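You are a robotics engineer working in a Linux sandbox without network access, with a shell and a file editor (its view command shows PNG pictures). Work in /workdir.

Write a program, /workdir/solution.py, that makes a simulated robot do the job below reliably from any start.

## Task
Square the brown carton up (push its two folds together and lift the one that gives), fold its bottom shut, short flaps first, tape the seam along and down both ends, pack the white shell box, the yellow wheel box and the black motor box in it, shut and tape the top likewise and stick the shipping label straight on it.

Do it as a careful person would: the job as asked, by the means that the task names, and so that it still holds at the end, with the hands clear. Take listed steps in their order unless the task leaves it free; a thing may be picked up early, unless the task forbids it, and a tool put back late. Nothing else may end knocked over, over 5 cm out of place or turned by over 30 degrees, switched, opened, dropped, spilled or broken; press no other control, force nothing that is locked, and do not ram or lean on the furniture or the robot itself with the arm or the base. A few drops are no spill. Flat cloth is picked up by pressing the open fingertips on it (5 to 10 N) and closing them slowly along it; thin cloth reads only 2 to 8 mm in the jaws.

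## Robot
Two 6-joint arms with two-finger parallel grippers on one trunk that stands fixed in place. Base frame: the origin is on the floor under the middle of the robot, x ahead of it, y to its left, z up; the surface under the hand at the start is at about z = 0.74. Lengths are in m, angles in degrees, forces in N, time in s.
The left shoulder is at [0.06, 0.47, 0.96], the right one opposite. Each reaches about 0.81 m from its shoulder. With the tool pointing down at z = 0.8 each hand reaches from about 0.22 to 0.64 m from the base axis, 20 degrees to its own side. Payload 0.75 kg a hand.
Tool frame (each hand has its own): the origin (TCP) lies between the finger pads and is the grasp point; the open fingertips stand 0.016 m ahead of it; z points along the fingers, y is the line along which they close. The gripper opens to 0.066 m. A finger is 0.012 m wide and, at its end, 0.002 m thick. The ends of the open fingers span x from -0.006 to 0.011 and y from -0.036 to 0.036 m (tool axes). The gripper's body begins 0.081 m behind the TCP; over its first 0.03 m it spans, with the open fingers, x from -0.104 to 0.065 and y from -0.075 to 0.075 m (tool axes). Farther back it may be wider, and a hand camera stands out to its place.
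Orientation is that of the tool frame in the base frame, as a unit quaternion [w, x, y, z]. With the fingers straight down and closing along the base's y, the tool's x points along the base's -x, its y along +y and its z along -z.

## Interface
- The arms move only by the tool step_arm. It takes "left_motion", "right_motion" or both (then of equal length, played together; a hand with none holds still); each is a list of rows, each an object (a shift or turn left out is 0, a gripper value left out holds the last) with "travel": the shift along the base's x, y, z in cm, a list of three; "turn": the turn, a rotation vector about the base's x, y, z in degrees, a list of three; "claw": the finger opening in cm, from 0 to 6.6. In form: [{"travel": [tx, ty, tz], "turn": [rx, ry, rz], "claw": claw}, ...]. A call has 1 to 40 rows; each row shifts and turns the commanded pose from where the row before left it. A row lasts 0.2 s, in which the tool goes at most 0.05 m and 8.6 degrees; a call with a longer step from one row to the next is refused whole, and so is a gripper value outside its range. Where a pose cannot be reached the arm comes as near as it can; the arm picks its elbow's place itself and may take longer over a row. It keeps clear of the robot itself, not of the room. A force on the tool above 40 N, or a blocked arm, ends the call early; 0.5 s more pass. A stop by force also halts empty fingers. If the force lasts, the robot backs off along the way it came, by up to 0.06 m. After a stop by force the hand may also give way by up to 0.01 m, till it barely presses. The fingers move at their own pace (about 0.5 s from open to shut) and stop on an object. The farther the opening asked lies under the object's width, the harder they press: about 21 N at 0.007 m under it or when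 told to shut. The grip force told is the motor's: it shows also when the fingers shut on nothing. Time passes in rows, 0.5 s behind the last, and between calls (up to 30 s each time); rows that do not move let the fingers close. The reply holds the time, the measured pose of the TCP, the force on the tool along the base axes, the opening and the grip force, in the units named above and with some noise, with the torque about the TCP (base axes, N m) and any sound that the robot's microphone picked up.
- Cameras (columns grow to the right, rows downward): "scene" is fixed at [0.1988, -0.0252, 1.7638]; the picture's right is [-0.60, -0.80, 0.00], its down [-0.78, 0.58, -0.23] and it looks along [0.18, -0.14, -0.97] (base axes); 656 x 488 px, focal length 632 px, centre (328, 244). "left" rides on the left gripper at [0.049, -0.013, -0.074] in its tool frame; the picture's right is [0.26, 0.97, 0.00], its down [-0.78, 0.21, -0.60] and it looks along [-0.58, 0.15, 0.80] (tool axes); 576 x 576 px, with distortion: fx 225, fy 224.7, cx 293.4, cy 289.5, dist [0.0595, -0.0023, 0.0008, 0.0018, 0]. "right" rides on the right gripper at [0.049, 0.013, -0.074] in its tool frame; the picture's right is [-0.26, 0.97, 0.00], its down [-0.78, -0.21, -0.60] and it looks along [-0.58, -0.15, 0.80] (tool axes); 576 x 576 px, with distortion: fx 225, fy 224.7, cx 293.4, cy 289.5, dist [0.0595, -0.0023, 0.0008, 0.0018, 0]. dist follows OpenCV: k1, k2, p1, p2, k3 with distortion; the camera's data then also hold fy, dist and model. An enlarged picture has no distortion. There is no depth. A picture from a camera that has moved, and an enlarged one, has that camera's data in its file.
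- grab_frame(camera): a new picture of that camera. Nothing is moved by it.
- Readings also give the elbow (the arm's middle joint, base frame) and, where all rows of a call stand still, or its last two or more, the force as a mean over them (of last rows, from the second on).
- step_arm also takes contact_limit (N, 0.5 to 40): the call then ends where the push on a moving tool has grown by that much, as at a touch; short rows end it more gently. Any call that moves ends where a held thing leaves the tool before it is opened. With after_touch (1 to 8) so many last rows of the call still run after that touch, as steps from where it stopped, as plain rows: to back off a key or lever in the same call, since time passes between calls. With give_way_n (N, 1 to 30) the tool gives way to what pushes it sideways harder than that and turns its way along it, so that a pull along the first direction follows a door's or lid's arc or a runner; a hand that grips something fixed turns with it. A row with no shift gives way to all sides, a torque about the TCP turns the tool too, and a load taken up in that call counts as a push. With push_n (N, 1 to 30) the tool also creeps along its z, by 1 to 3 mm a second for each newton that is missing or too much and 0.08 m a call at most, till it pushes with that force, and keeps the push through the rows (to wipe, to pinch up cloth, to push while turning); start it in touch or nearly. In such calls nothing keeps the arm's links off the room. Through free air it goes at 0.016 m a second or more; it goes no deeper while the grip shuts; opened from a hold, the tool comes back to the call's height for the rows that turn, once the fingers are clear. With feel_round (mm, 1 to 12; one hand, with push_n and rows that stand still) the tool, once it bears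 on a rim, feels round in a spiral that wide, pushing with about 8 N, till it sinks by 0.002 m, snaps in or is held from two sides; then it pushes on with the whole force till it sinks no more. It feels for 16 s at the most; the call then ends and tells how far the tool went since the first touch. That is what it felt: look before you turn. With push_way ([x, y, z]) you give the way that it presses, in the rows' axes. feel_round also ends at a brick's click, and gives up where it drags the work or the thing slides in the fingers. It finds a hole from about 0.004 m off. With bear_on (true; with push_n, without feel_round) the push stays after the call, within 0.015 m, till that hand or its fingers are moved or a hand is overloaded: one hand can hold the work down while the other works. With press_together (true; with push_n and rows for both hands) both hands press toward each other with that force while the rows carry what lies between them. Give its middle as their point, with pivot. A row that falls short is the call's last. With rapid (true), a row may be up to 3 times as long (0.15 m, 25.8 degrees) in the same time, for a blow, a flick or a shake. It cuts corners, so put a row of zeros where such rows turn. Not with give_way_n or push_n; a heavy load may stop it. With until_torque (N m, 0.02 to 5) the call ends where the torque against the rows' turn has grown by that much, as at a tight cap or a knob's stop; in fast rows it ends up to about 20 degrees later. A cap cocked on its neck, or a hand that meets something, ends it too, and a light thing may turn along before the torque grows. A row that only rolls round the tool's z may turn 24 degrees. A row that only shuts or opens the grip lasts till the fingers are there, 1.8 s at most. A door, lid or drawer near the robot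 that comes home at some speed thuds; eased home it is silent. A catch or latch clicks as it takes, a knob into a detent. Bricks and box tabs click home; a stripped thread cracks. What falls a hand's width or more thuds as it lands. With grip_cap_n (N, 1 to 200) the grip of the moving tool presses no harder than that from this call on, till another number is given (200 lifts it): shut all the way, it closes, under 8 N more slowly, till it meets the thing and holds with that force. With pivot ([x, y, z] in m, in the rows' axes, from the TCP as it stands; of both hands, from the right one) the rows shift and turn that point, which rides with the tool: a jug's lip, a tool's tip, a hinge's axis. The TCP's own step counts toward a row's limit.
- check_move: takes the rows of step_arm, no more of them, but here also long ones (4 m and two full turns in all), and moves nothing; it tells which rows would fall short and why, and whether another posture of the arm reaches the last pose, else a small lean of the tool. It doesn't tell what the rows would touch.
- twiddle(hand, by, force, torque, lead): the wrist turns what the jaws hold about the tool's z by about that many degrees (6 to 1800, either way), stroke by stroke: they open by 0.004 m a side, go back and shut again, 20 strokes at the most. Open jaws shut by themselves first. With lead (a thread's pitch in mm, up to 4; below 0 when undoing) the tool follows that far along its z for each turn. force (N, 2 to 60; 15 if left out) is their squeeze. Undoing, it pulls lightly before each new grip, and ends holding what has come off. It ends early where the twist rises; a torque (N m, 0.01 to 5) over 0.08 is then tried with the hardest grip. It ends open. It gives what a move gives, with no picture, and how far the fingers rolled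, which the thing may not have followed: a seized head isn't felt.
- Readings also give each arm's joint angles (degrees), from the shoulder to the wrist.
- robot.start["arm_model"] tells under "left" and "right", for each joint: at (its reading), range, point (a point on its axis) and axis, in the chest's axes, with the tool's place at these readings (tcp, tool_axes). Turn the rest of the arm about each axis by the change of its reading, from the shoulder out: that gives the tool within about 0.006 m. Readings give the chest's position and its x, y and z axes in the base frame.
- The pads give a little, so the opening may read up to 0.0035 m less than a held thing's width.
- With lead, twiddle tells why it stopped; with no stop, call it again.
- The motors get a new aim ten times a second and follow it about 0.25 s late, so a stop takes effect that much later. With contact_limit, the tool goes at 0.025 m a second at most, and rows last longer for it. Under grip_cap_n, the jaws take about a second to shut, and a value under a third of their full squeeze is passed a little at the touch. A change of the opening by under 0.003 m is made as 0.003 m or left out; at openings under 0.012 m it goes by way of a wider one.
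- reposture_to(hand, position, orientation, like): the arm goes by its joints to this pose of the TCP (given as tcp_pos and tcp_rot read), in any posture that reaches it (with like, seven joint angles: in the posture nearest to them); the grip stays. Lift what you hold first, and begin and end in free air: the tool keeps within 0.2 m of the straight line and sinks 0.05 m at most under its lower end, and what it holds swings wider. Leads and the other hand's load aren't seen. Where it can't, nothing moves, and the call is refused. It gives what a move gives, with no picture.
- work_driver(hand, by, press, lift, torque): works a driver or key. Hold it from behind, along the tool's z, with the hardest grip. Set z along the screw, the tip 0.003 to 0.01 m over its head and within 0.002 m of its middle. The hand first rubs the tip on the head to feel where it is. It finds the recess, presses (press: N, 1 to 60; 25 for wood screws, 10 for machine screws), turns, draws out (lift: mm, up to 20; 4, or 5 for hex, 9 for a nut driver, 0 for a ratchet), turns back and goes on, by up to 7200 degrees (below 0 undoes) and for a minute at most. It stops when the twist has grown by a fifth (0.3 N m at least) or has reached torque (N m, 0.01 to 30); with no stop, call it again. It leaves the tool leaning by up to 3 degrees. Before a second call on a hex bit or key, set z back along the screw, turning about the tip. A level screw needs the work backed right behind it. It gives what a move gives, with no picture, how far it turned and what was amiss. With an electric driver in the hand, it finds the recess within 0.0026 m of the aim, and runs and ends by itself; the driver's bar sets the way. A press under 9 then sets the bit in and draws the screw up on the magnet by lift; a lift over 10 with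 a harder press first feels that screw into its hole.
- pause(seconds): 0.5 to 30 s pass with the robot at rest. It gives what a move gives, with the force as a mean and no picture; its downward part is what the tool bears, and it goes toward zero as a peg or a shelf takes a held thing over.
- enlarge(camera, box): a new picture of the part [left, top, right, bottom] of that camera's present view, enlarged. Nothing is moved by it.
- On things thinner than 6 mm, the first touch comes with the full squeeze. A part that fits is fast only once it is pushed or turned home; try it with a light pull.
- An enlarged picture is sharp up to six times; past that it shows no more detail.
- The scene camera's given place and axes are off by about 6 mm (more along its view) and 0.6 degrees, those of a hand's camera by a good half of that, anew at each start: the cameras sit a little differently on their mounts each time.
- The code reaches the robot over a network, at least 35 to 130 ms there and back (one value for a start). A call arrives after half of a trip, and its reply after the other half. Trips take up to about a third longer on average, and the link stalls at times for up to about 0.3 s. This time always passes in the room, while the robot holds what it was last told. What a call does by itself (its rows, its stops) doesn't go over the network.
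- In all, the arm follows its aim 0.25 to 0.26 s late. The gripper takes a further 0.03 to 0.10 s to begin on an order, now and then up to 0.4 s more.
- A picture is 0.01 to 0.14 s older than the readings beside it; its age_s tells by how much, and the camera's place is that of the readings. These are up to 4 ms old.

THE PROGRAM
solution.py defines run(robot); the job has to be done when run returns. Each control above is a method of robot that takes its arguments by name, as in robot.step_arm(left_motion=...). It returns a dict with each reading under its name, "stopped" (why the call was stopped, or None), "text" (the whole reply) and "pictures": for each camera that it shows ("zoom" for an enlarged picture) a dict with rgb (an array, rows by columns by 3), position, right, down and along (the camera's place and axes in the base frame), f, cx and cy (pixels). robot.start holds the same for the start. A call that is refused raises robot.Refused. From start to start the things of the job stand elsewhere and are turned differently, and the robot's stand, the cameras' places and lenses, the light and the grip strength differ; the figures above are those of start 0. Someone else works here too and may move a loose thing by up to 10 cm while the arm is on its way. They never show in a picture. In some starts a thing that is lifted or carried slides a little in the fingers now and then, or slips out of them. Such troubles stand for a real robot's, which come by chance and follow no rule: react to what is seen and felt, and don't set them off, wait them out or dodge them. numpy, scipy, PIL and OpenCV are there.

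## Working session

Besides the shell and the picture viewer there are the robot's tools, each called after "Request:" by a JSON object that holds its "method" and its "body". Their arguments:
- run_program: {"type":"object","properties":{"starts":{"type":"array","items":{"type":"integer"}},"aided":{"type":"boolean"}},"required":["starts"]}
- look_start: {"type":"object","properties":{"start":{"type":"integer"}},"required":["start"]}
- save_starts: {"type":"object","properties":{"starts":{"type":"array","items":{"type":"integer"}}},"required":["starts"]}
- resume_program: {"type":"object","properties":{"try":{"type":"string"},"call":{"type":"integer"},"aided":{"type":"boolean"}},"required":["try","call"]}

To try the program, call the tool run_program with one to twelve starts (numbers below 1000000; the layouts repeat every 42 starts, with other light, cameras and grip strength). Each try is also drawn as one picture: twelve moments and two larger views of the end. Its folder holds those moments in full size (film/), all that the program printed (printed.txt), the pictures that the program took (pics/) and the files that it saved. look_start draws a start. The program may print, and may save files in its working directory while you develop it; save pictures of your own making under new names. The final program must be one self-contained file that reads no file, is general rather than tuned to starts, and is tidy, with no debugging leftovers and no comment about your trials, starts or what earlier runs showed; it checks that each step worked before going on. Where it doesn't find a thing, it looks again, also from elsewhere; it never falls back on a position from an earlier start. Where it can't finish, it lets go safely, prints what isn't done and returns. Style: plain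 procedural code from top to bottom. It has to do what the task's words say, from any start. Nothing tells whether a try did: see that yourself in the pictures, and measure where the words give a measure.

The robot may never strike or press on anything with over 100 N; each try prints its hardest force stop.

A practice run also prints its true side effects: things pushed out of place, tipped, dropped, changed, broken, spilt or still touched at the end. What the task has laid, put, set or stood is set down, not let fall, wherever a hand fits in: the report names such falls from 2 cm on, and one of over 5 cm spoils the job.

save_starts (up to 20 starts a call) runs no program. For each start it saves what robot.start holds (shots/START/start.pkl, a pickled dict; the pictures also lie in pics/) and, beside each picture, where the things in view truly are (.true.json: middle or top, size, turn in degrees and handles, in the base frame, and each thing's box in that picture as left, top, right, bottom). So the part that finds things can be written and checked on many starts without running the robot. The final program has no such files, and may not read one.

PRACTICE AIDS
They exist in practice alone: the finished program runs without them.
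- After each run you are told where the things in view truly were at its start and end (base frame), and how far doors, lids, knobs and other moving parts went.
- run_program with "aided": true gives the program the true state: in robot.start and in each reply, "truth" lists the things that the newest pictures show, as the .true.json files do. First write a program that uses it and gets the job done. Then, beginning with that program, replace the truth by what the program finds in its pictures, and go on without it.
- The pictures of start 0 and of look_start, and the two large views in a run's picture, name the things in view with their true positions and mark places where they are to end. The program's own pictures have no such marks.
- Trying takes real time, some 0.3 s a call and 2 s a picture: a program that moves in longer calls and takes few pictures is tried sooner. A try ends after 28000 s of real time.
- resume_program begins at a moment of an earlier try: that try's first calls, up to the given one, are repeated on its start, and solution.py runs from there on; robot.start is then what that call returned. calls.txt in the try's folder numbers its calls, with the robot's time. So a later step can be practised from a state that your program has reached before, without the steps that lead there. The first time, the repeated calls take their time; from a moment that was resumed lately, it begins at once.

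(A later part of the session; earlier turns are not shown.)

View /workdir/dev/out/a.png

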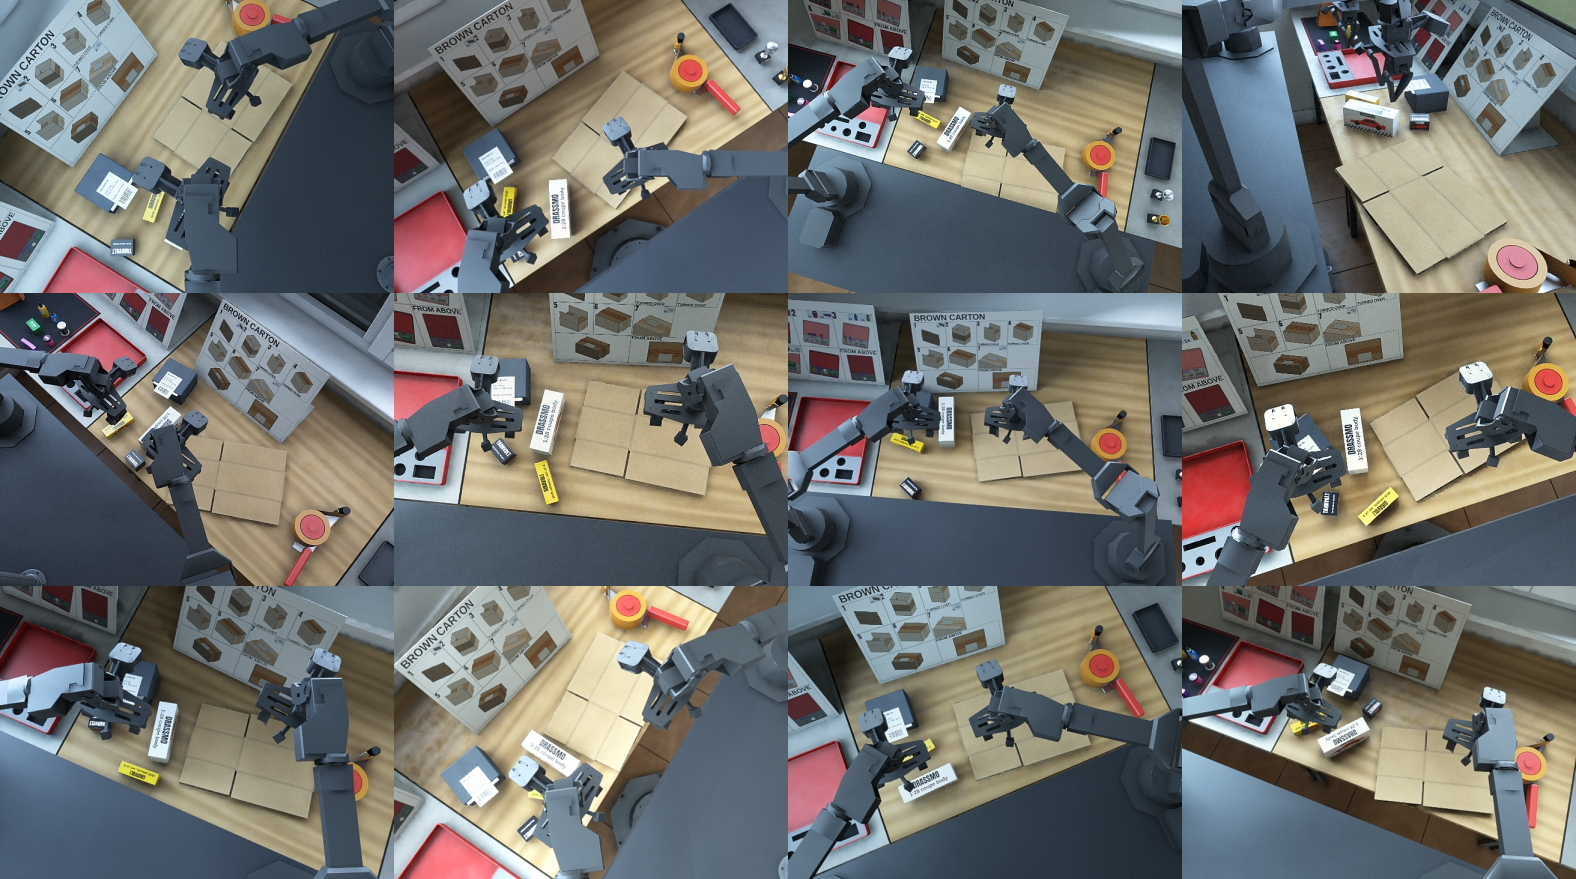

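```bash
cd /workdir && wc -l dev/*.py && cat dev/mk.sh && cat dev/core.py
```

```text
   97 dev/boxes.py
  139 dev/cal.py
   22 dev/calt.py
   95 dev/close.py
  299 dev/core.py
  178 dev/dbg.py
   16 dev/drv.py
   71 dev/dry.py
  100 dev/flat.py
   32 dev/flip.py
   56 dev/geo.py
   24 dev/gundbg.py
   23 dev/ident.py
    9 dev/ik.py
   52 dev/kin.py
    5 dev/label.py
   21 dev/logs.py
   54 dev/pack.py
   95 dev/plan.py
   15 dev/sheet.py
   88 dev/stubs.py
    4 dev/t.py
  142 dev/tape.py
   30 dev/tools.py
   18 dev/x.py
   19 dev/x_close.py
   41 dev/x_tape.py
 1745 total
#!/bin/bash
# usage: mk.sh parts...   -> solution.py
cd /workdir; out=solution.py; : > $out
for p in "$@"; do cat dev/$p.py >> $out; echo >> $out; done
python3 -c "import ast;ast.parse(open('/workdir/solution.py').read())"
import itertools
import math
import numpy as np
import cv2
from scipy.spatial.transform import Rotation

HANDS = ("left", "right")
UP = np.array([0.0, 0.0, 1.0])
S = {}  # the robot, its last readings and the poses that it was last told


def unit(v):
    v = np.asarray(v, float)
    return v / np.linalg.norm(v)


def rot(axis, degrees):
    return Rotation.from_rotvec(unit(axis) * math.radians(degrees)).as_matrix()


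def rotvec(R):
    return np.degrees(Rotation.from_matrix(R).as_rotvec())


def from_rotvec(v):
    return Rotation.from_rotvec(np.radians(v)).as_matrix()


def tool_axes(z, y):
    """Tool orientation with the fingers along z, closing along y as nearly as may be."""
    z = unit(z)
    y = unit(np.asarray(y, float) - z * np.dot(y, z))
    return np.column_stack([np.cross(y, z), y, z])


def heading(degrees):
    return np.array([math.cos(math.radians(degrees)), math.sin(math.radians(degrees)), 0.0])


def bearing(v):
    return math.degrees(math.atan2(v[1], v[0]))


def slant(toward, tilt, roll=0.0):
    """Tool orientation that points down, tilted toward a bearing; unrolled, the fingers close level."""
    return rot(UP, toward) @ rot([0, 1, 0], 180 - tilt) @ rot(UP, roll)


DOWN = tool_axes([0, 0, -1], [0, 1, 0])


def note(reply):
    if "left_tcp_pos" in reply:
        S["last"] = reply
    if "truth" in reply:
        S["truth"] = reply["truth"]
    return reply


def read_pose(hand):
    w, x, y, z = S["last"][hand + "_tcp_rot"]
    return np.array(S["last"][hand + "_tcp_pos"]), Rotation.from_quat([x, y, z, w]).as_matrix()


def pose(hand):
    """The true pose of a tool: the reading, corrected for the errors of the joints' zeros."""
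    (p, R), (q, Q) = arm_pose(hand, joints(hand)), arm_pose(hand, joints(hand) + S["errors"][hand][6:])
    position, axes = read_pose(hand)
    return q + Q @ R.T @ (position - p), Q @ R.T @ axes


def force(hand):
    return np.array(S["last"][hand + "_ft_force"])


def opening(hand):
    return S["last"][hand + "_opening"]


def joints(hand):
    return np.delete(S["last"][hand + "_joint angles"], 2)


def begin(robot):
    S.clear()
    S["robot"] = robot
    note(robot.start)
    S["errors"] = {"left": np.zeros(12), "right": np.zeros(12), "scene": np.zeros(6)}
    S["aim"] = {h: pose(h) for h in HANDS}
    S["told"] = {h: read_pose(h) for h in HANDS}
    S["rub"] = {h: np.zeros(6) for h in HANDS}
    S["trim"] = {h: np.zeros(3) for h in HANDS}
    S["bent"] = {h: None for h in HANDS}


def between(start, end, share):
    return start[0] + (end[0] - start[0]) * share, from_rotvec(rotvec(end[1] @ start[1].T) * share) @ start[1]


def flipped(hand):
    """Whether the wrist is bent upward."""
    return joints(hand)[4] < 0


def command_for(hand, p, R, flip=None):
    """The pose to ask for, so that the arm gets to the wanted one in spite of its friction and sag."""
    p = p + S["trim"][hand]
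    q = solve_arm(hand, p, R, flipped(hand) if flip is None else flip)
    if q is None:
        return p, R
    if S["bent"][hand] is not None:
        step = (q - S["bent"][hand] + 180) % 360 - 180
        S["rub"][hand] = np.clip(S["rub"][hand] + step / 0.1, -1, 1)
    S["bent"][hand] = q
    upper, fore = math.cos(math.radians(90 - UPPER_BEND - q[1])), math.cos(math.radians(90 - q[1] - q[2]))
    ahead = R[:, 2] @ heading(q[0] if hand == "right" else -q[0])
    sag = np.array([0, 1.2 * upper + 0.85 * fore + 0.2 * ahead, 0.35 * fore, 0, 0.1 * ahead, 0])
    return arm_pose(hand, q - S["errors"][hand][6:] + FRICTION * S["rub"][hand] - sag)


def follow(ways, speed=0.16, spin=36.0, claw=None, **options):
    """Leads the hands through lists of poses (with an opening, if it is to change); tells why it ended early."""
    hands = list(ways)
    told = {h: [S["told"][h]] for h in hands}
    widths = {h: {0: claw[h]} if h in (claw or {}) else {} for h in hands}
    at = {h: S["aim"][h] for h in hands}
    for places in zip(*ways.values()):
        ends = {h: (np.asarray(place[0], float), place[1]) for h, place in zip(hands, places)}
        widths = {h: {**widths[h], len(told[h]) - 1: place[2]} if len(place) > 2 else widths[h]
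                  for h, place in zip(hands, places)}
        n = max(steps(at[h], ends[h], 0.2 * speed, 0.2 * spin) for h in hands)
        for i in range(1, n + 1):
            goal = {h: command_for(h, *between(at[h], ends[h], i / n)) for h in hands}
            parts = max(steps(told[h][-1], goal[h], 0.049, 8.5) for h in hands)
            for h in hands:
                told[h] += [between(told[h][-1], goal[h], j / parts) for j in range(1, parts + 1)]
        at = ends
    rows = {h: [{"travel": [float(v) for v in (q - p) * 100], "turn": [float(v) for v in rotvec(Q @ R.T)]}
                for (p, R), (q, Q) in zip(told[h], told[h][1:])] for h in hands}
    for h in hands:
        for k, width in widths[h].items():
            rows[h][k]["claw"] = float(width) * 100
    for first in range(0, len(rows[hands[0]]), 40):
        reply = note(S["robot"].step_arm(**{h + "_motion": rows[h][first:first + 40] for h in hands}, **options))
        if reply["stopped"] or "out of reach" in reply["text"]:
            for h in HANDS if reply["stopped"] else hands:
                S["aim"][h], S["told"][h] = pose(h), read_pose(h)
                S["trim"][h] = np.zeros(3)
            return reply["stopped"] or "out of reach"
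    for h in hands:
        S["aim"][h], S["told"][h] = at[h], told[h][-1]
    return None


def steps(start, end, length, angle):
    return max(1, math.ceil(np.linalg.norm(end[0] - start[0]) / length - 1e-6),
               math.ceil(np.linalg.norm(rotvec(end[1] @ start[1].T)) / angle - 1e-6))


def go(hand, p=None, R=None, claw=None, **options):
    p = S["aim"][hand][0] if p is None else p
    R = S["aim"][hand][1] if R is None else R
    return follow({hand: [(p, R)]}, claw=None if claw is None else {hand: claw}, **options)


def shift(hand, by, **options):
    return go(hand, S["aim"][hand][0] + np.asarray(by, float), **options)


def grip(hand, width, **options):
    note(S["robot"].step_arm(**{hand + "_motion": [{"claw": width * 100}, {}, {}, {}]}, **options))
    return opening(hand)


def raw_view(camera, box=None):
    """A new picture, or an enlarged part of one, with the camera's place as it is told."""
    if box is None:
        pic = note(S["robot"].grab_frame(camera=camera))["pictures"][camera]
    else:
        pic = note(S["robot"].enlarge(camera=camera, box=[int(v) for v in box]))["pictures"]["zoom"]
    pic = {key: np.array(value) if isinstance(value, list) else value for key, value in pic.items()}
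    return {"camera": camera, "pic": pic, "joints": None if camera == "scene" else joints(camera)}


def corrected(view):
    position, turn = camera_error(view, S["errors"])
    return {**view["pic"], "position": position, **{k: turn @ view["pic"][k] for k in ("right", "down", "along")}}


def picture(camera, box=None):
    return corrected(raw_view(camera, box))


def project(pic, points):
    d = np.asarray(points, float) - pic["position"]
    depth = np.maximum(d @ pic["along"], 1e-3)
    x, y = d @ pic["right"] / depth, d @ pic["down"] / depth
    if "dist" in pic:
        k1, k2, p1, p2, k3 = pic["dist"]
        r2 = np.minimum(x * x + y * y, 8.0)
        s = 1 + r2 * (k1 + r2 * (k2 + r2 * k3))
        x, y = (x * s + 2 * p1 * x * y + p2 * (r2 + 2 * x * x), y * s + p1 * (r2 + 2 * y * y) + 2 * p2 * x * y)
    return np.stack([pic["cx"] + pic["f"] * x, pic["cy"] + pic.get("fy", pic["f"]) * y], -1)


def rays(pic, pixels):
    pixels = np.asarray(pixels, float)
    u = (pixels[..., 0] - pic["cx"]) / pic["f"]
    v = (pixels[..., 1] - pic["cy"]) / pic.get("fy", pic["f"])
    x, y = u, v
    if "dist" in pic:
        k1, k2, p1, p2, k3 = pic["dist"]
        for _ in range(12):
            r2 = x * x + y * y
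            s = 1 + r2 * (k1 + r2 * (k2 + r2 * k3))
            x, y = ((u - 2 * p1 * x * y - p2 * (r2 + 2 * x * x)) / s, (v - p1 * (r2 + 2 * y * y) - 2 * p2 * x * y) / s)
    return x[..., None] * pic["right"] + y[..., None] * pic["down"] + pic["along"]


def on_level(pic, pixels, z):
    d = rays(pic, pixels)
    return pic["position"] + d * ((z - pic["position"][2]) / d[..., 2])[..., None]


def miss(hand):
    """How far the hand stands from where it is wanted."""
    return pose(hand)[0] - S["aim"][hand][0]


def settle(*hands, tolerance=0.0015, tries=2):
    """In free air: trims the commands till the hands really stand where they are wanted."""
    for _ in range(tries):
        off = [h for h in hands if np.linalg.norm(miss(h)) > tolerance]
        for h in off:
            S["trim"][h] = np.clip(S["trim"][h] - 0.9 * miss(h), -0.025, 0.025)
        if not off or follow({h: [S["aim"][h]] for h in off}):
            return


def reach(hand, p, R=None, **options):
    stopped = go(hand, p, R, **options)
    if not stopped:
        settle(hand)
    return stopped


def claws(**widths):
    rows = {h + "_motion": [{"claw": w * 100}, {}, {}] for h, w in widths.items()}
    note(S["robot"].step_arm(**rows))


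def swing_way(hand, start, end, parts=8):
    """A straight way between two poses on which the wrist turns the way round that its joints allow."""
    q0, q1 = solve_arm(hand, *start, flipped(hand)), solve_arm(hand, *end, flipped(hand))
    if q0 is None or q1 is None:
        return [between(start, end, (i + 1) / parts) for i in range(parts)]
    shares = np.arange(1, parts + 1) / parts
    return [(start[0] + (end[0] - start[0]) * s, arm_pose(hand, q0 + (q1 - q0) * s)[1]) for s in shares]


def swing(goals, **options):
    """Takes the hands through free air to these poses."""
    claw = {h: goal[2] for h, goal in goals.items() if len(goal) > 2}
    stopped = follow({h: swing_way(h, S["aim"][h], goal[:2]) for h, goal in goals.items()}, claw=claw, **options)
    if not stopped:
        settle(*goals)
    return stopped


def lead(ways, gain=0.8, **options):
    """Like follow, against a load: after each pose the commands are trimmed by what the hands fell short."""
    for places in zip(*ways.values()):
        stopped = follow({h: [place] for h, place in zip(ways, places)}, **options)
        if stopped:
            return stopped
        for h in ways:
            S["trim"][h] = np.clip(S["trim"][h] - gain * miss(h), -0.035, 0.035)
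    return None


def untrim(*hands):
    for h in hands:
        S["trim"][h] = np.zeros(3)


def reposture(hand, p, R, flip=False):
    """Moves an arm by its joints, also to the other side of the wrist's dead centre."""
    untrim(hand)
    told = command_for(hand, np.asarray(p, float), R, flip)
    x, y, z, w = Rotation.from_matrix(told[1]).as_quat()
    like = np.insert(solve_arm(hand, *told, flip), 2, 0.0)
    reply = note(S["robot"].reposture_to(hand=hand, position=[float(v) for v in told[0]],
                                         orientation=[float(v) for v in (w, x, y, z)], like=[float(v) for v in like]))
    S["aim"][hand], S["told"][hand] = (np.asarray(p, float), R), told
    return reply["stopped"]


def pause(seconds):
    note(S["robot"].pause(seconds=seconds))
```

```bash
cd /workdir && cat dev/kin.py dev/plan.py
```

```text
SHOULDER = {"left": np.array([0.06, 0.47, 0.96]), "right": np.array([0.06, -0.47, 0.96])}
UPPER_ARM, UPPER_BEND, FOREARM, HAND_LENGTH = 0.3059, 11.15, 0.3, 0.1997
FRICTION = np.array([0.18, 0.8, 0.45, 0.21, 0.28, 0.2])  # degrees by which each joint trails its command
YIELD = np.array([0.25, 0.22, 0.3, 1.3, 0.55, 5.5])  # degrees by which each joint gives per N m
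RANGES = np.array([[-175, 175], [-104, 70], [2, 178], [-175, 175], [-105, 126], [-175, 175]], float)


def solve_arm(hand, p, R, flip=False):
    """The six joint angles for a tool pose, or None where the wrist is out of reach."""
    side = 1 if hand == "right" else -1
    d = np.asarray(p) - HAND_LENGTH * R[:, 2] - SHOULDER[hand]
    span = np.linalg.norm(d)
    if not 0.05 < span < UPPER_ARM + FOREARM - 1e-4:
        return None
    pan = math.degrees(math.atan2(d[1], d[0]))
    rise = math.degrees(math.asin(d[2] / span))
    upper = rise + math.degrees(math.acos((UPPER_ARM ** 2 + span ** 2 - FOREARM ** 2) / (2 * UPPER_ARM * span)))
    fore = rise - math.degrees(math.acos((FOREARM ** 2 + span ** 2 - UPPER_ARM ** 2) / (2 * FOREARM * span)))
    lean = 90 - UPPER_BEND - upper
    M = (rot(UP, pan) @ rot([0, 1, 0], -fore)).T @ R
    bend = math.degrees(math.acos(np.clip(M[0, 2], -1, 1)))
    roll = math.degrees(math.atan2(M[1, 2], -M[2, 2]))
    if flip:
        bend, roll = -bend, roll - math.copysign(180, roll)
    N = (rot([1, 0, 0], roll) @ rot([0, 1, 0], bend)).T @ M
    twist = math.degrees(math.atan2(N[2, 1], N[1, 1]))
    return np.array([side * pan, lean, 90 - fore - lean, side * roll, bend, side * twist])


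def arm_pose(hand, q):
    side = 1 if hand == "right" else -1
    pan = side * q[0]
    upper, fore = math.radians(90 - UPPER_BEND - q[1]), math.radians(90 - q[1] - q[2])
    out = UPPER_ARM * math.cos(upper) + FOREARM * math.cos(fore)
    up = UPPER_ARM * math.sin(upper) + FOREARM * math.sin(fore)
    R = (rot(UP, pan) @ rot([0, 1, 0], -math.degrees(fore)) @ rot([1, 0, 0], side * q[3]) @ rot([0, 1, 0], q[4])
         @ rot([1, 0, 0], side * q[5]) @ rot([0, 1, 0], 90))
    return SHOULDER[hand] + out * heading(pan) + up * UP + HAND_LENGTH * R[:, 2], R


def exerting(hand, p, R, *loads):
    """The pose to aim at, so that the soft arm stands at this one while it exerts forces at points (tool axes)."""
    q = solve_arm(hand, p, R, flipped(hand))
    if q is None:
        return p, R
    torques = np.zeros(6)
    for joint, step in enumerate(np.eye(6) * 0.01):
        moved, turned = arm_pose(hand, q + step)
        torques[joint] = sum(push @ (moved - p + (turned - R) @ point) for push, point in loads) / math.radians(0.01)
    return arm_pose(hand, q + YIELD * torques)


PLATFORM = {"centre": np.array([-0.02, 0.0, 0.803]), "axes": np.eye(3), "size": np.array([0.4, 1.2, 0.06])}
TABLE = 0.74
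REST = {"left": (np.array([0.3, 0.42, 1.1]), slant(0, 10)), "right": (np.array([0.3, -0.42, 1.1]), slant(0, 10))}


def sin(degrees):
    return math.sin(math.radians(degrees))


def cos(degrees):
    return math.cos(math.radians(degrees))


def across(v):
    return np.cross(UP, v)


def level(point, z):
    return np.array([point[0], point[1], z])


def solid(centre, axes, size):
    return {"centre": np.asarray(centre, float), "axes": axes, "size": np.asarray(size, float)}


def block(xs, ys, zs):
    return np.array([[x, y, z] for z in zs for y in ys for x in xs])


def hand_bodies(width):
    """The gripper's parts, each as eight corners in the tool's axes."""
    bodies = [block((-0.018, 0.018), (-0.077, 0.077), (-0.097, -0.072)),
              block((0.046, 0.072), (-0.026, 0.026), (-0.088, -0.064)),
              block((-0.105, -0.03), (-0.023, 0.023), (-0.15, -0.102)),
              block((-0.035, 0.03), (-0.04, 0.04), (-0.24, -0.097))]
    for side in (1, -1):
        tip, knuckle, root = [block((-half, half), (side * width / 2, side * (width / 2 + thick)), [z]) for half, thick, z
                              in ((0.007, 0.002, 0.016), (0.027, 0.024, -0.044), (0.027, 0.024, -0.072))]
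        bodies += [np.vstack([tip, knuckle]), np.vstack([knuckle, root])]
    return bodies


def filled(corners, n=5):
    """Points all through a body of eight corners."""
    ends = np.stack([np.linspace(1, 0, n), np.linspace(0, 1, n)], 1)
    return np.einsum("ia,jb,kc,abcx->ijkx", ends, ends, ends, corners.reshape(2, 2, 2, 3)).reshape(-1, 3)


def distance_to(thing, points):
    outside = np.abs((points - thing["centre"]) @ thing["axes"]) - thing["size"] / 2
    return np.linalg.norm(np.maximum(outside, 0), axis=-1) + np.minimum(outside.max(-1), 0)


def room(place, things):
    """The least gap between a hand, at a pose and opening, and these things."""
    p, R, width = place
    points = p + np.vstack([filled(body) for body in hand_bodies(width)]) @ R.T
    return min(points[:, 2].min() - TABLE, *(distance_to(thing, points).min() for thing in [PLATFORM, *things]))


def ease(hand, p, R):
    """How well an arm can take a pose: 1 with room to spare, under 0 not at all."""
    q = solve_arm(hand, p, R)
    if q is None:
        return -1.0
    span = np.linalg.norm(p - HAND_LENGTH * R[:, 2] - SHOULDER[hand])
    return min(1.0, (0.595 - span) / 0.04, (min((q - RANGES[:, 0]).min(), (RANGES[:, 1] - q).min()) - 5) / 15,
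               (q[4] - 12) / 15)


def others(*names):
    return [thing for name, thing in S["things"].items() if name not in names]


def travel(goals, height=1.0):
    """Takes the hands up, over whatever stands on the table, and down to these poses."""
    def above(place):
        return level(place[0], max(place[0][2], height)), *place[1:]

    rises = {hand: above(S["aim"][hand]) for hand in goals}
    untrim(*goals)
    claw = {hand: goal[2] for hand, goal in goals.items() if len(goal) > 2}
    ways = {hand: [rises[hand]] + swing_way(hand, rises[hand], above(goal)[:2]) + [goal[:2]] for hand, goal in goals.items()}
    stopped = follow(ways, claw=claw, speed=0.22, spin=42)
    if not stopped:
        settle(*goals)
    return stopped


def rest(*hands):
    away = {hand: REST[hand] for hand in hands if np.linalg.norm(S["aim"][hand][0] - REST[hand][0]) > 0.01}
    if away:
        travel(away)
```

```bash
cd /workdir && cat dev/cal.py dev/boxes.py dev/flat.py
```

```text
def finger_outlines(hand):
    """Corner points of both fingers, as they stand now."""
    p, R = pose(hand)
    outlines = []
    for side in (1, -1):
        corners = [[x * half, side * (opening(hand) / 2 + out), 0.018 - back] for x in (1, -1)
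                   for back, half, outs in ((0, 0.009, (-0.002, 0.004)), (0.06, 0.029, (-0.002, 0.026)),
                                            (0.085, 0.029, (-0.002, 0.026))) for out in outs]
        outlines.append(p + np.array(corners) @ R.T)
    return outlines


def free_of(pic, outlines):
    """Mask of the pixels that none of these convex bodies hides."""
    mask = np.full(pic["rgb"].shape[:2], 255, np.uint8)
    for corners in outlines:
        shares = np.linspace(0, 1, 9)[:, None, None, None]
        points = (corners[:, None] * shares + corners[None] * (1 - shares)).reshape(-1, 3)
        offset = points - pic["position"]
        points = points[offset @ pic["along"] > 0.3 * np.linalg.norm(offset, axis=1)]
        if len(points) > 2:
            cv2.fillConvexPoly(mask, cv2.convexHull(np.round(project(pic, points)).astype(np.int32)), 0)
    return mask


def landmarks(pic, mask):
    """Unit rays to the picture's corner-like spots, and their descriptions."""
    height, width = mask.shape
    axes = np.array([pic["right"], pic["down"], pic["along"]])
    border = rays(pic, [[0, pic["cy"]], [width, pic["cy"]], [pic["cx"], 0], [pic["cx"], height]]) @ axes.T
    border = 1.08 * border[:, :2] / (np.linalg.norm(border, axis=1) + 1)[:, None]
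    step = 1 / (3.2 * pic["f"])

    def directions(u, v):
        return np.stack([2 * u, 2 * v, 1 - u * u - v * v], -1) / (1 + u * u + v * v)[..., None] @ axes

    grid = np.meshgrid(np.arange(border[0, 0], border[1, 0], step), np.arange(border[2, 1], border[3, 1], step))
    source = (project(pic, pic["position"] + directions(*grid)) - 0.5).astype(np.float32)
    grey = cv2.remap(cv2.cvtColor(pic["rgb"], cv2.COLOR_RGB2GRAY), source, None, cv2.INTER_CUBIC,
                     borderMode=cv2.BORDER_REPLICATE)
    allowed = cv2.erode(cv2.remap(mask, source, None, cv2.INTER_NEAREST), np.ones((11, 11), np.uint8))
    spots, descriptions = cv2.SIFT_create(1500, contrastThreshold=0.015, enable_precise_upscale=True) \
        .detectAndCompute(grey, allowed)
    if len(spots) < 2:
        return np.zeros((0, 3)), np.zeros((0, 128), np.float32)
    at = np.array([spot.pt for spot in spots]) * step + [border[0, 0], border[2, 1]]
    return directions(at[:, 0], at[:, 1]), np.sqrt(descriptions / descriptions.sum(1, keepdims=True))


def ray_gap(a, b, base):
    """The angle by which two rays, from places that lie base apart, miss each other."""
    across = np.sum(np.cross(base, a) ** 2 + np.cross(base, b) ** 2, axis=-1)
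    return np.degrees(np.sum(np.cross(a, b) * base, axis=-1) / np.sqrt(across + 1e-12))


def pair_up(views):
    """Landmarks that two views share: the views' numbers and both rays."""
    pairs = []
    for i, one in enumerate(views):
        for j, two in enumerate(views[:i]):
            base = two["pic"]["position"] - one["pic"]["position"]
            if np.linalg.norm(base) < 0.03 or min(len(one["rays"]), len(two["rays"])) < 2:
                continue
            distance = np.sqrt(np.maximum(2 - 2 * one["looks"] @ two["looks"].T, 0))
            best = distance.argmin(1)
            nearest = np.partition(distance, 1, axis=1)
            a, b = one["rays"], two["rays"][best]
            keep = (nearest[:, 0] < 0.8 * nearest[:, 1]) & (distance.argmin(0)[best] == np.arange(len(best)))
            keep &= (np.abs(ray_gap(a, b, base)) < 10) & ((a - b) @ unit(base) > -0.15)
            pairs += [(i, j, *both) for both in zip(a[keep], b[keep])]
    return [np.array(column) for column in zip(*pairs)]


def camera_error(view, errors):
    """The true place of a view's camera, and the turn from its told axes to the true ones."""
    position, mount = view["pic"]["position"], errors[view["camera"]]
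    if view["camera"] == "scene":
        return position + mount[:3], from_rotvec(mount[3:6])
    (p, R), (q, Q) = arm_pose(view["camera"], view["joints"]), arm_pose(view["camera"], view["joints"] + mount[6:])
    return q + Q @ (R.T @ (position - p) + mount[:3]), Q @ from_rotvec(mount[3:6]) @ R.T


def fit_errors(views):
    """How far the joints' zeros and the cameras' mounts are off, from landmarks seen in several views."""
    first, second, a, b = pair_up(views)
    mount, arm = [0.002] * 3 + [0.25] * 3, [2.0, 1.5, 1.5, 3.0, 3.0, 3.0]
    spread = np.array((mount + arm) * 2 + [0.006] * 3 + [0.5] * 3 + ([0.0005] * 3 + [0.08] * 3) * len(views))

    def errors(x):
        return dict(zip(HANDS + ("scene",), np.split((x * spread)[:30], [12, 24])))

    def cameras(x):
        found = [camera_error(view, errors(x)) for view in views]
        own = (x * spread)[30:].reshape(-1, 6)
        return np.array([c[0] for c in found]) + own[:, :3], from_rotvec(own[:, 3:]) @ np.array([c[1] for c in found])

    def gaps(x):
        places, turns = cameras(x)
        return ray_gap(np.einsum("nij,nj->ni", turns[first], a), np.einsum("nij,nj->ni", turns[second], b),
                       places[second] - places[first])

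    x = np.zeros(len(spread))
    for tolerance in (4, 3, 2, 1.4, 1, 0.7, 0.5, 0.35, 0.25, 0.18, 0.15, 0.15, 0.15):
        free = 30 if tolerance > 0.3 else len(x)
        gap = gaps(x)
        slopes = np.column_stack([(gaps(x + 1e-3 * e) - gap) / 1e-3 for e in np.eye(len(x))[:free]])
        weight = 1 / (1 + (gap / tolerance) ** 2) ** 2 / tolerance ** 2
        firmness = slopes.T @ (slopes * weight[:, None]) + np.eye(free)
        x[:free] -= np.linalg.solve(firmness, slopes.T @ (weight * gap) + x[:free])
    doubt = dict(zip(HANDS + ("scene",), np.split(np.sqrt(np.diag(np.linalg.inv(firmness)))[:30] * spread[:30], [12, 24])))

    return errors(x), doubt


LOOKOUTS = [(0.33, -0.20, 1.05, 30, 10, 0), (0.30, -0.16, 1.15, 5, 40, -35), (0.40, -0.15, 1.0, 30, 35, 40),
            (0.44, -0.30, 0.98, 70, 50, 10), (0.30, -0.36, 1.02, 20, 30, -60), (0.40, -0.2, 1.05, 100, 10, 60),
            (0.47, -0.2, 1.2, 40, 45, 0), (0.25, -0.25, 0.98, -10, 20, -30), (0.28, -0.5, 1.12, 0, 10, 0)]


def calibrate():
    """Looks at the table from many sides, and learns from that how far the arms' readings are off."""
    views = []
    for x, y, z, toward, tilt, roll in LOOKOUTS:
        goals = {"right": (np.array([x, y, z]), slant(toward, tilt, roll)),
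                 "left": (np.array([x, -y, z]), slant(-toward, tilt, -roll))}
        follow({hand: swing_way(hand, S["aim"][hand], goal) for hand, goal in goals.items()}, speed=0.22, spin=42)
        for hand in HANDS:
            views.append(raw_view(hand))
            views[-1]["mask"] = free_of(views[-1]["pic"], finger_outlines(hand))
    views.append(raw_view("scene"))
    middle = project(views[-1]["pic"], [0.42, 0, TABLE])
    corner = np.clip(middle - [164, 122], 0, [328, 244])
    views.append(raw_view("scene", [*corner, *(corner + [328, 244])]))
    for view in views:
        view["rays"], view["looks"] = landmarks(view["pic"], view.setdefault("mask", free_of(view["pic"], [])))
    S["errors"], doubt = fit_errors(views)
    return views, doubt


BOX_SIZES = {"white": np.array([0.16, 0.05, 0.068]), "yellow": np.array([0.112, 0.032, 0.03]),
             "black": np.array([0.058, 0.042, 0.036])}
PARKING = {"white": (-0.075, 0.0), "yellow": (0.02, 0.0), "black": (0.1, 0.0)}  # on the platform, where both arms reach
GENTLE = 7  # the white box is crushed by a full grip


def holds(box):
    """Ways to take a box by its sides, the plainest first: what each costs, and the tool's place and axes in the box's axes."""
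    length, _, height = box["size"]
    depth, off_centre = (0.022, 0.015) if height > 0.05 else (0.016, length / 2 - 0.018)
    found = []
    for tilt, lean, along, roll in itertools.product((0, 8, -8, 16, -16, 24, -24, 35, -35, 46, -46), (0, 10, -10, 18, -18),
                                                     (0, off_centre, -off_centre), (0, 180)):
        R = rot([1, 0, 0], lean) @ slant(0, tilt, roll)
        found.append((abs(tilt) / 100 + abs(lean) / 30 + 0.3 * (along != 0), [along, 0, height / 2 - depth] - R @ TIP, R))
    return sorted(found, key=lambda hold: hold[0])


def held_at(box, hold):
    return box["centre"] + box["axes"] @ hold[1], box["axes"] @ hold[2]


def jaws_for(box, spare):
    return min(box["size"][1] + spare, 0.066)


def plan_move(name, goals, hands=HANDS, obstacles=()):
    """The hand and hold that suit best for taking a box to one of these goals."""
    box, around = S["things"][name], others(name)
    best, most = None, -9.0

    def worth(hand, where, hold, spare, things, gap):
        p, R = held_at(where, hold)
        easy = min(ease(hand, p, R), ease(hand, p + 0.07 * UP, R))
        return easy if easy < 0 else min(easy, room((p, R, jaws_for(box, spare)), things) / gap)

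    for hold, hand in itertools.product(holds(box), hands):
        if most >= 1 - hold[0]:
            break
        first = worth(hand, box, hold, 0.024, around, 0.01)
        for goal in goals if first > max(0, most + hold[0]) else []:
            both_ends = min(first, worth(hand, goal, hold, 0.012, around + list(obstacles), 0.006))
            if both_ends > max(0, most + hold[0]):
                best, most = (hand, hold, goal), both_ends - hold[0]
    return best


def take_box(name, goals, **options):
    """Grips and lifts a box; tells the hand, the hold and the goal, or None."""
    for _ in range(4):
        plan = plan_move(name, goals, **options)
        if plan is None:
            return None
        hand, hold, goal = plan
        box = S["things"][name]
        p, R = held_at(box, hold)
        rest(*[other for other in HANDS if other != hand])
        travel({hand: (p + 0.07 * UP, R, jaws_for(box, 0.024))})
        seen = find_box(name, hand)
        if seen is None:
            return None
        if np.linalg.norm(seen["centre"] - box["centre"]) > 0.015 or seen["axes"][:, 0] @ box["axes"][:, 0] < cos(9):
            continue
        p, R = held_at(seen, hold)
        follow({hand: [(p + 0.045 * UP, R), (p, R)]}, speed=0.1)
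        if abs(miss(hand)[2]) < 0.007:
            settle(hand)
            if abs(grip(hand, 0.0, grip_cap_n=GENTLE) - box["size"][1]) < 0.005:
                shift(hand, 0.03 * UP, speed=0.08)
                return plan
        grip(hand, 0.066)
        shift(hand, 0.08 * UP)
    return None


def put_box(name, hand, hold, goal, height):
    """Carries the box in the hand to its goal and sets it down; tells whether it was still there."""
    p, R = held_at(goal, hold)
    width = goal["size"][1]
    travel({hand: (p + 0.06 * UP, R)}, height)
    there = opening(hand) > width - 0.008
    if there:
        go(hand, p - 0.002 * UP, speed=0.07)
        S["things"][name] = goal
    grip(hand, jaws_for(goal, 0.014), grip_cap_n=200)
    shift(hand, 0.06 * UP, speed=0.1)
    return there


def park_box(name):
    """Sets a box aside on the robot's platform."""
    size = BOX_SIZES[name]
    centre = [*PARKING[name], PLATFORM["centre"][2] + (PLATFORM["size"][2] + size[2]) / 2]
    plan = take_box(name, [solid(centre, rot(UP, yaw), size) for yaw in (90, -90)])
    return plan and put_box(name, *plan, 0.96)


TIP = np.array([0.0, 0.0, 0.016])
NOTCH = 0.02  # the opening in which the right fold is caught
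SPOT, SEAM = np.array([0.368, -0.145, TABLE]), -45  # the place and bearing at which both hands get at the carton best


def tip_of(hand, aside=0.0):
    p, R = pose(hand)
    return p + R @ (TIP + [0, aside, 0])


def pushing(hand, tip, R, push, aside=0.0):
    """The pose to aim at, so that a fingertip stands at a point and exerts a force there."""
    point = TIP + [0, aside, 0]
    return exerting(hand, tip - R @ point, R, (np.asarray(push, float), point))


def drag_flat(middle, along, goal, press=7):
    R = slant(45, 12)
    start, end = [level(point - 0.02 * along, TABLE + 0.012) for point in (middle, goal)]
    travel({"right": (start + 0.02 * UP - R @ TIP, R, 0.0)})
    follow({"right": [pushing("right", start, R, -press * UP),
                      pushing("right", end, R, -press * UP + 0.4 * press * unit(end - start))]}, speed=0.08)
    go("right", *pushing("right", end + 0.03 * UP, R, [0, 0, 0]))


def square_up(fold, along, angle):
    """Pushes the two folds together and lifts the right one over, so far that the carton springs back square."""
    back = across(along)
    fold = level(fold - 0.01 * back, TABLE + 0.002)
    hinge, radius = fold + 0.219 * along, 0.149
    camera = {"left": max((back, -back), key=lambda side: ease("left", fold, leaning(-along, 38, side))),
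              "right": max((-back, back), key=lambda side: ease("right", hinge, leaning(along, 38, side)))}
    outer = np.sign(leaning(along, 38, camera["right"])[:, 1] @ along) * NOTCH / 2

    def stop(out, push, tilt=38, up=0.0):
        return pushing("left", fold - out * along + up * UP, leaning(-along, tilt, camera["left"]), push)

    def catch(tip, push, tilt=38):
        return pushing("right", tip, leaning(along, tilt, camera["right"]), push, outer)

    def arc(angle, inward, downward, tilt=38, out=0.0):
        return catch(hinge + (radius + out) * (cos(angle) * along + sin(angle) * UP), -inward * along - downward * UP, tilt)

    def squeeze(stages):
        return follow({"left": [stop(0.003, inward * along - 6 * UP, np.interp(angle, [30, 75], [38, 45]))
                                for angle, inward, *_ in stages], "right": [arc(*stage) for stage in stages]}, speed=0.08)

    beside = hinge + 0.168 * along
    travel({"left": (*stop(0.015, 0 * UP, up=0.02), 0.0), "right": (*catch(beside + 0.02 * UP, 0 * UP), NOTCH)})
    follow({"left": [stop(0.015, -7 * UP)], "right": [catch(beside, -7 * UP)]}, speed=0.06)
    fold[2], hinge[2] = tip_of("left")[2], tip_of("right", outer)[2] + 0.001
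    untrim(*HANDS)
    follow({"left": [stop(0.005, -4 * UP)], "right": [arc(angle, 0, 0, out=0.016)]})
    settle("right", tolerance=0.0007, tries=3)
    stages = [(2, 3, 0), (3, 8, 0), (5, 14, 0), (8, 20, 0), (13, 20, 1), (20, 14, 2), (30, 9, 3), (45, 6, 4), (60, 5, 5)]
    if squeeze([(angle, 3, 0)] + [stage for stage in stages if stage[0] > angle] + [(max(angle, 78), 5, 8)]):
        return
    for _ in range(3):
        sunk = radius - math.hypot(*(tip_of("right", outer) - hinge) @ np.array([along, UP]).T)
        radius -= sunk
        if sunk < 0.004:
            break
        squeeze([(max(angle, 78), 5, 8)])
    if squeeze([(91, 4, 16, 34)]):
        return
    follow({"left": [stop(0.03, 0 * UP, up=0.01), stop(0.16, 0 * UP, up=0.08)]})
    follow({"right": [arc(100, 3, 16, 30), arc(112, 2, 13, 26), arc(124, 1, 10, 22), arc(136, 0, 8, 18)]}, speed=0.08)
    pause(15)
    follow({"right": [arc(angle, 0, 0, 20) for angle in (125, 110, 95, 85)] + [arc(85, 0, 0, 20, 0.04)]}, speed=0.1)


def stand_up(edge, back, tall):
    """Takes the lying carton by the edge of its upper flap and stands it with that end up; tells whether it held on."""
    askew = rot([0, 1, 0], np.clip(bearing(back) - 15, 0, 30))

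    def pitched(pitch, forward=back):
        return tool_axes(forward * cos(pitch) - UP * sin(pitch), -forward * sin(pitch) - UP * cos(pitch)) @ askew

    ahead = unit(level(pitched(22)[:, 2], 0))
    travel({"right": (edge - 0.04 * ahead + 0.03 * UP, pitched(30), 0.06)})
    reach("right", edge - 0.03 * ahead + 0.004 * UP, pitched(22))
    pinch = edge + 0.016 * back - 0.002 * UP
    go("right", pinch, speed=0.08)
    if grip("right", 0.0) < 0.0012:
        grip("right", 0.05)
        shift("right", 0.03 * UP - 0.05 * ahead)
        return False
    inward = -across(heading(SEAM))
    end, over = level(SPOT + WIDTH * inward, TABLE + tall - 0.016), np.array([0.4, SPOT[1], TABLE + tall + 0.07])
    untrim("right")
    way = [(pinch + (over - pinch) * [share ** 2, share ** 2, share], pitched(22 + 64 * share)) for share in (0.25, 0.5, 0.75, 1)]
    follow({"right": way + [(level(end, over[2]), pitched(88, inward)), (end + 0.02 * UP, pitched(91, inward))]}, speed=0.12)
    settle("right")
    go("right", end - 0.003 * UP, speed=0.05)
    held = opening("right") > 0.0012
    grip("right", 0.03)
    shift("right", 0.06 * UP)
    return held
```

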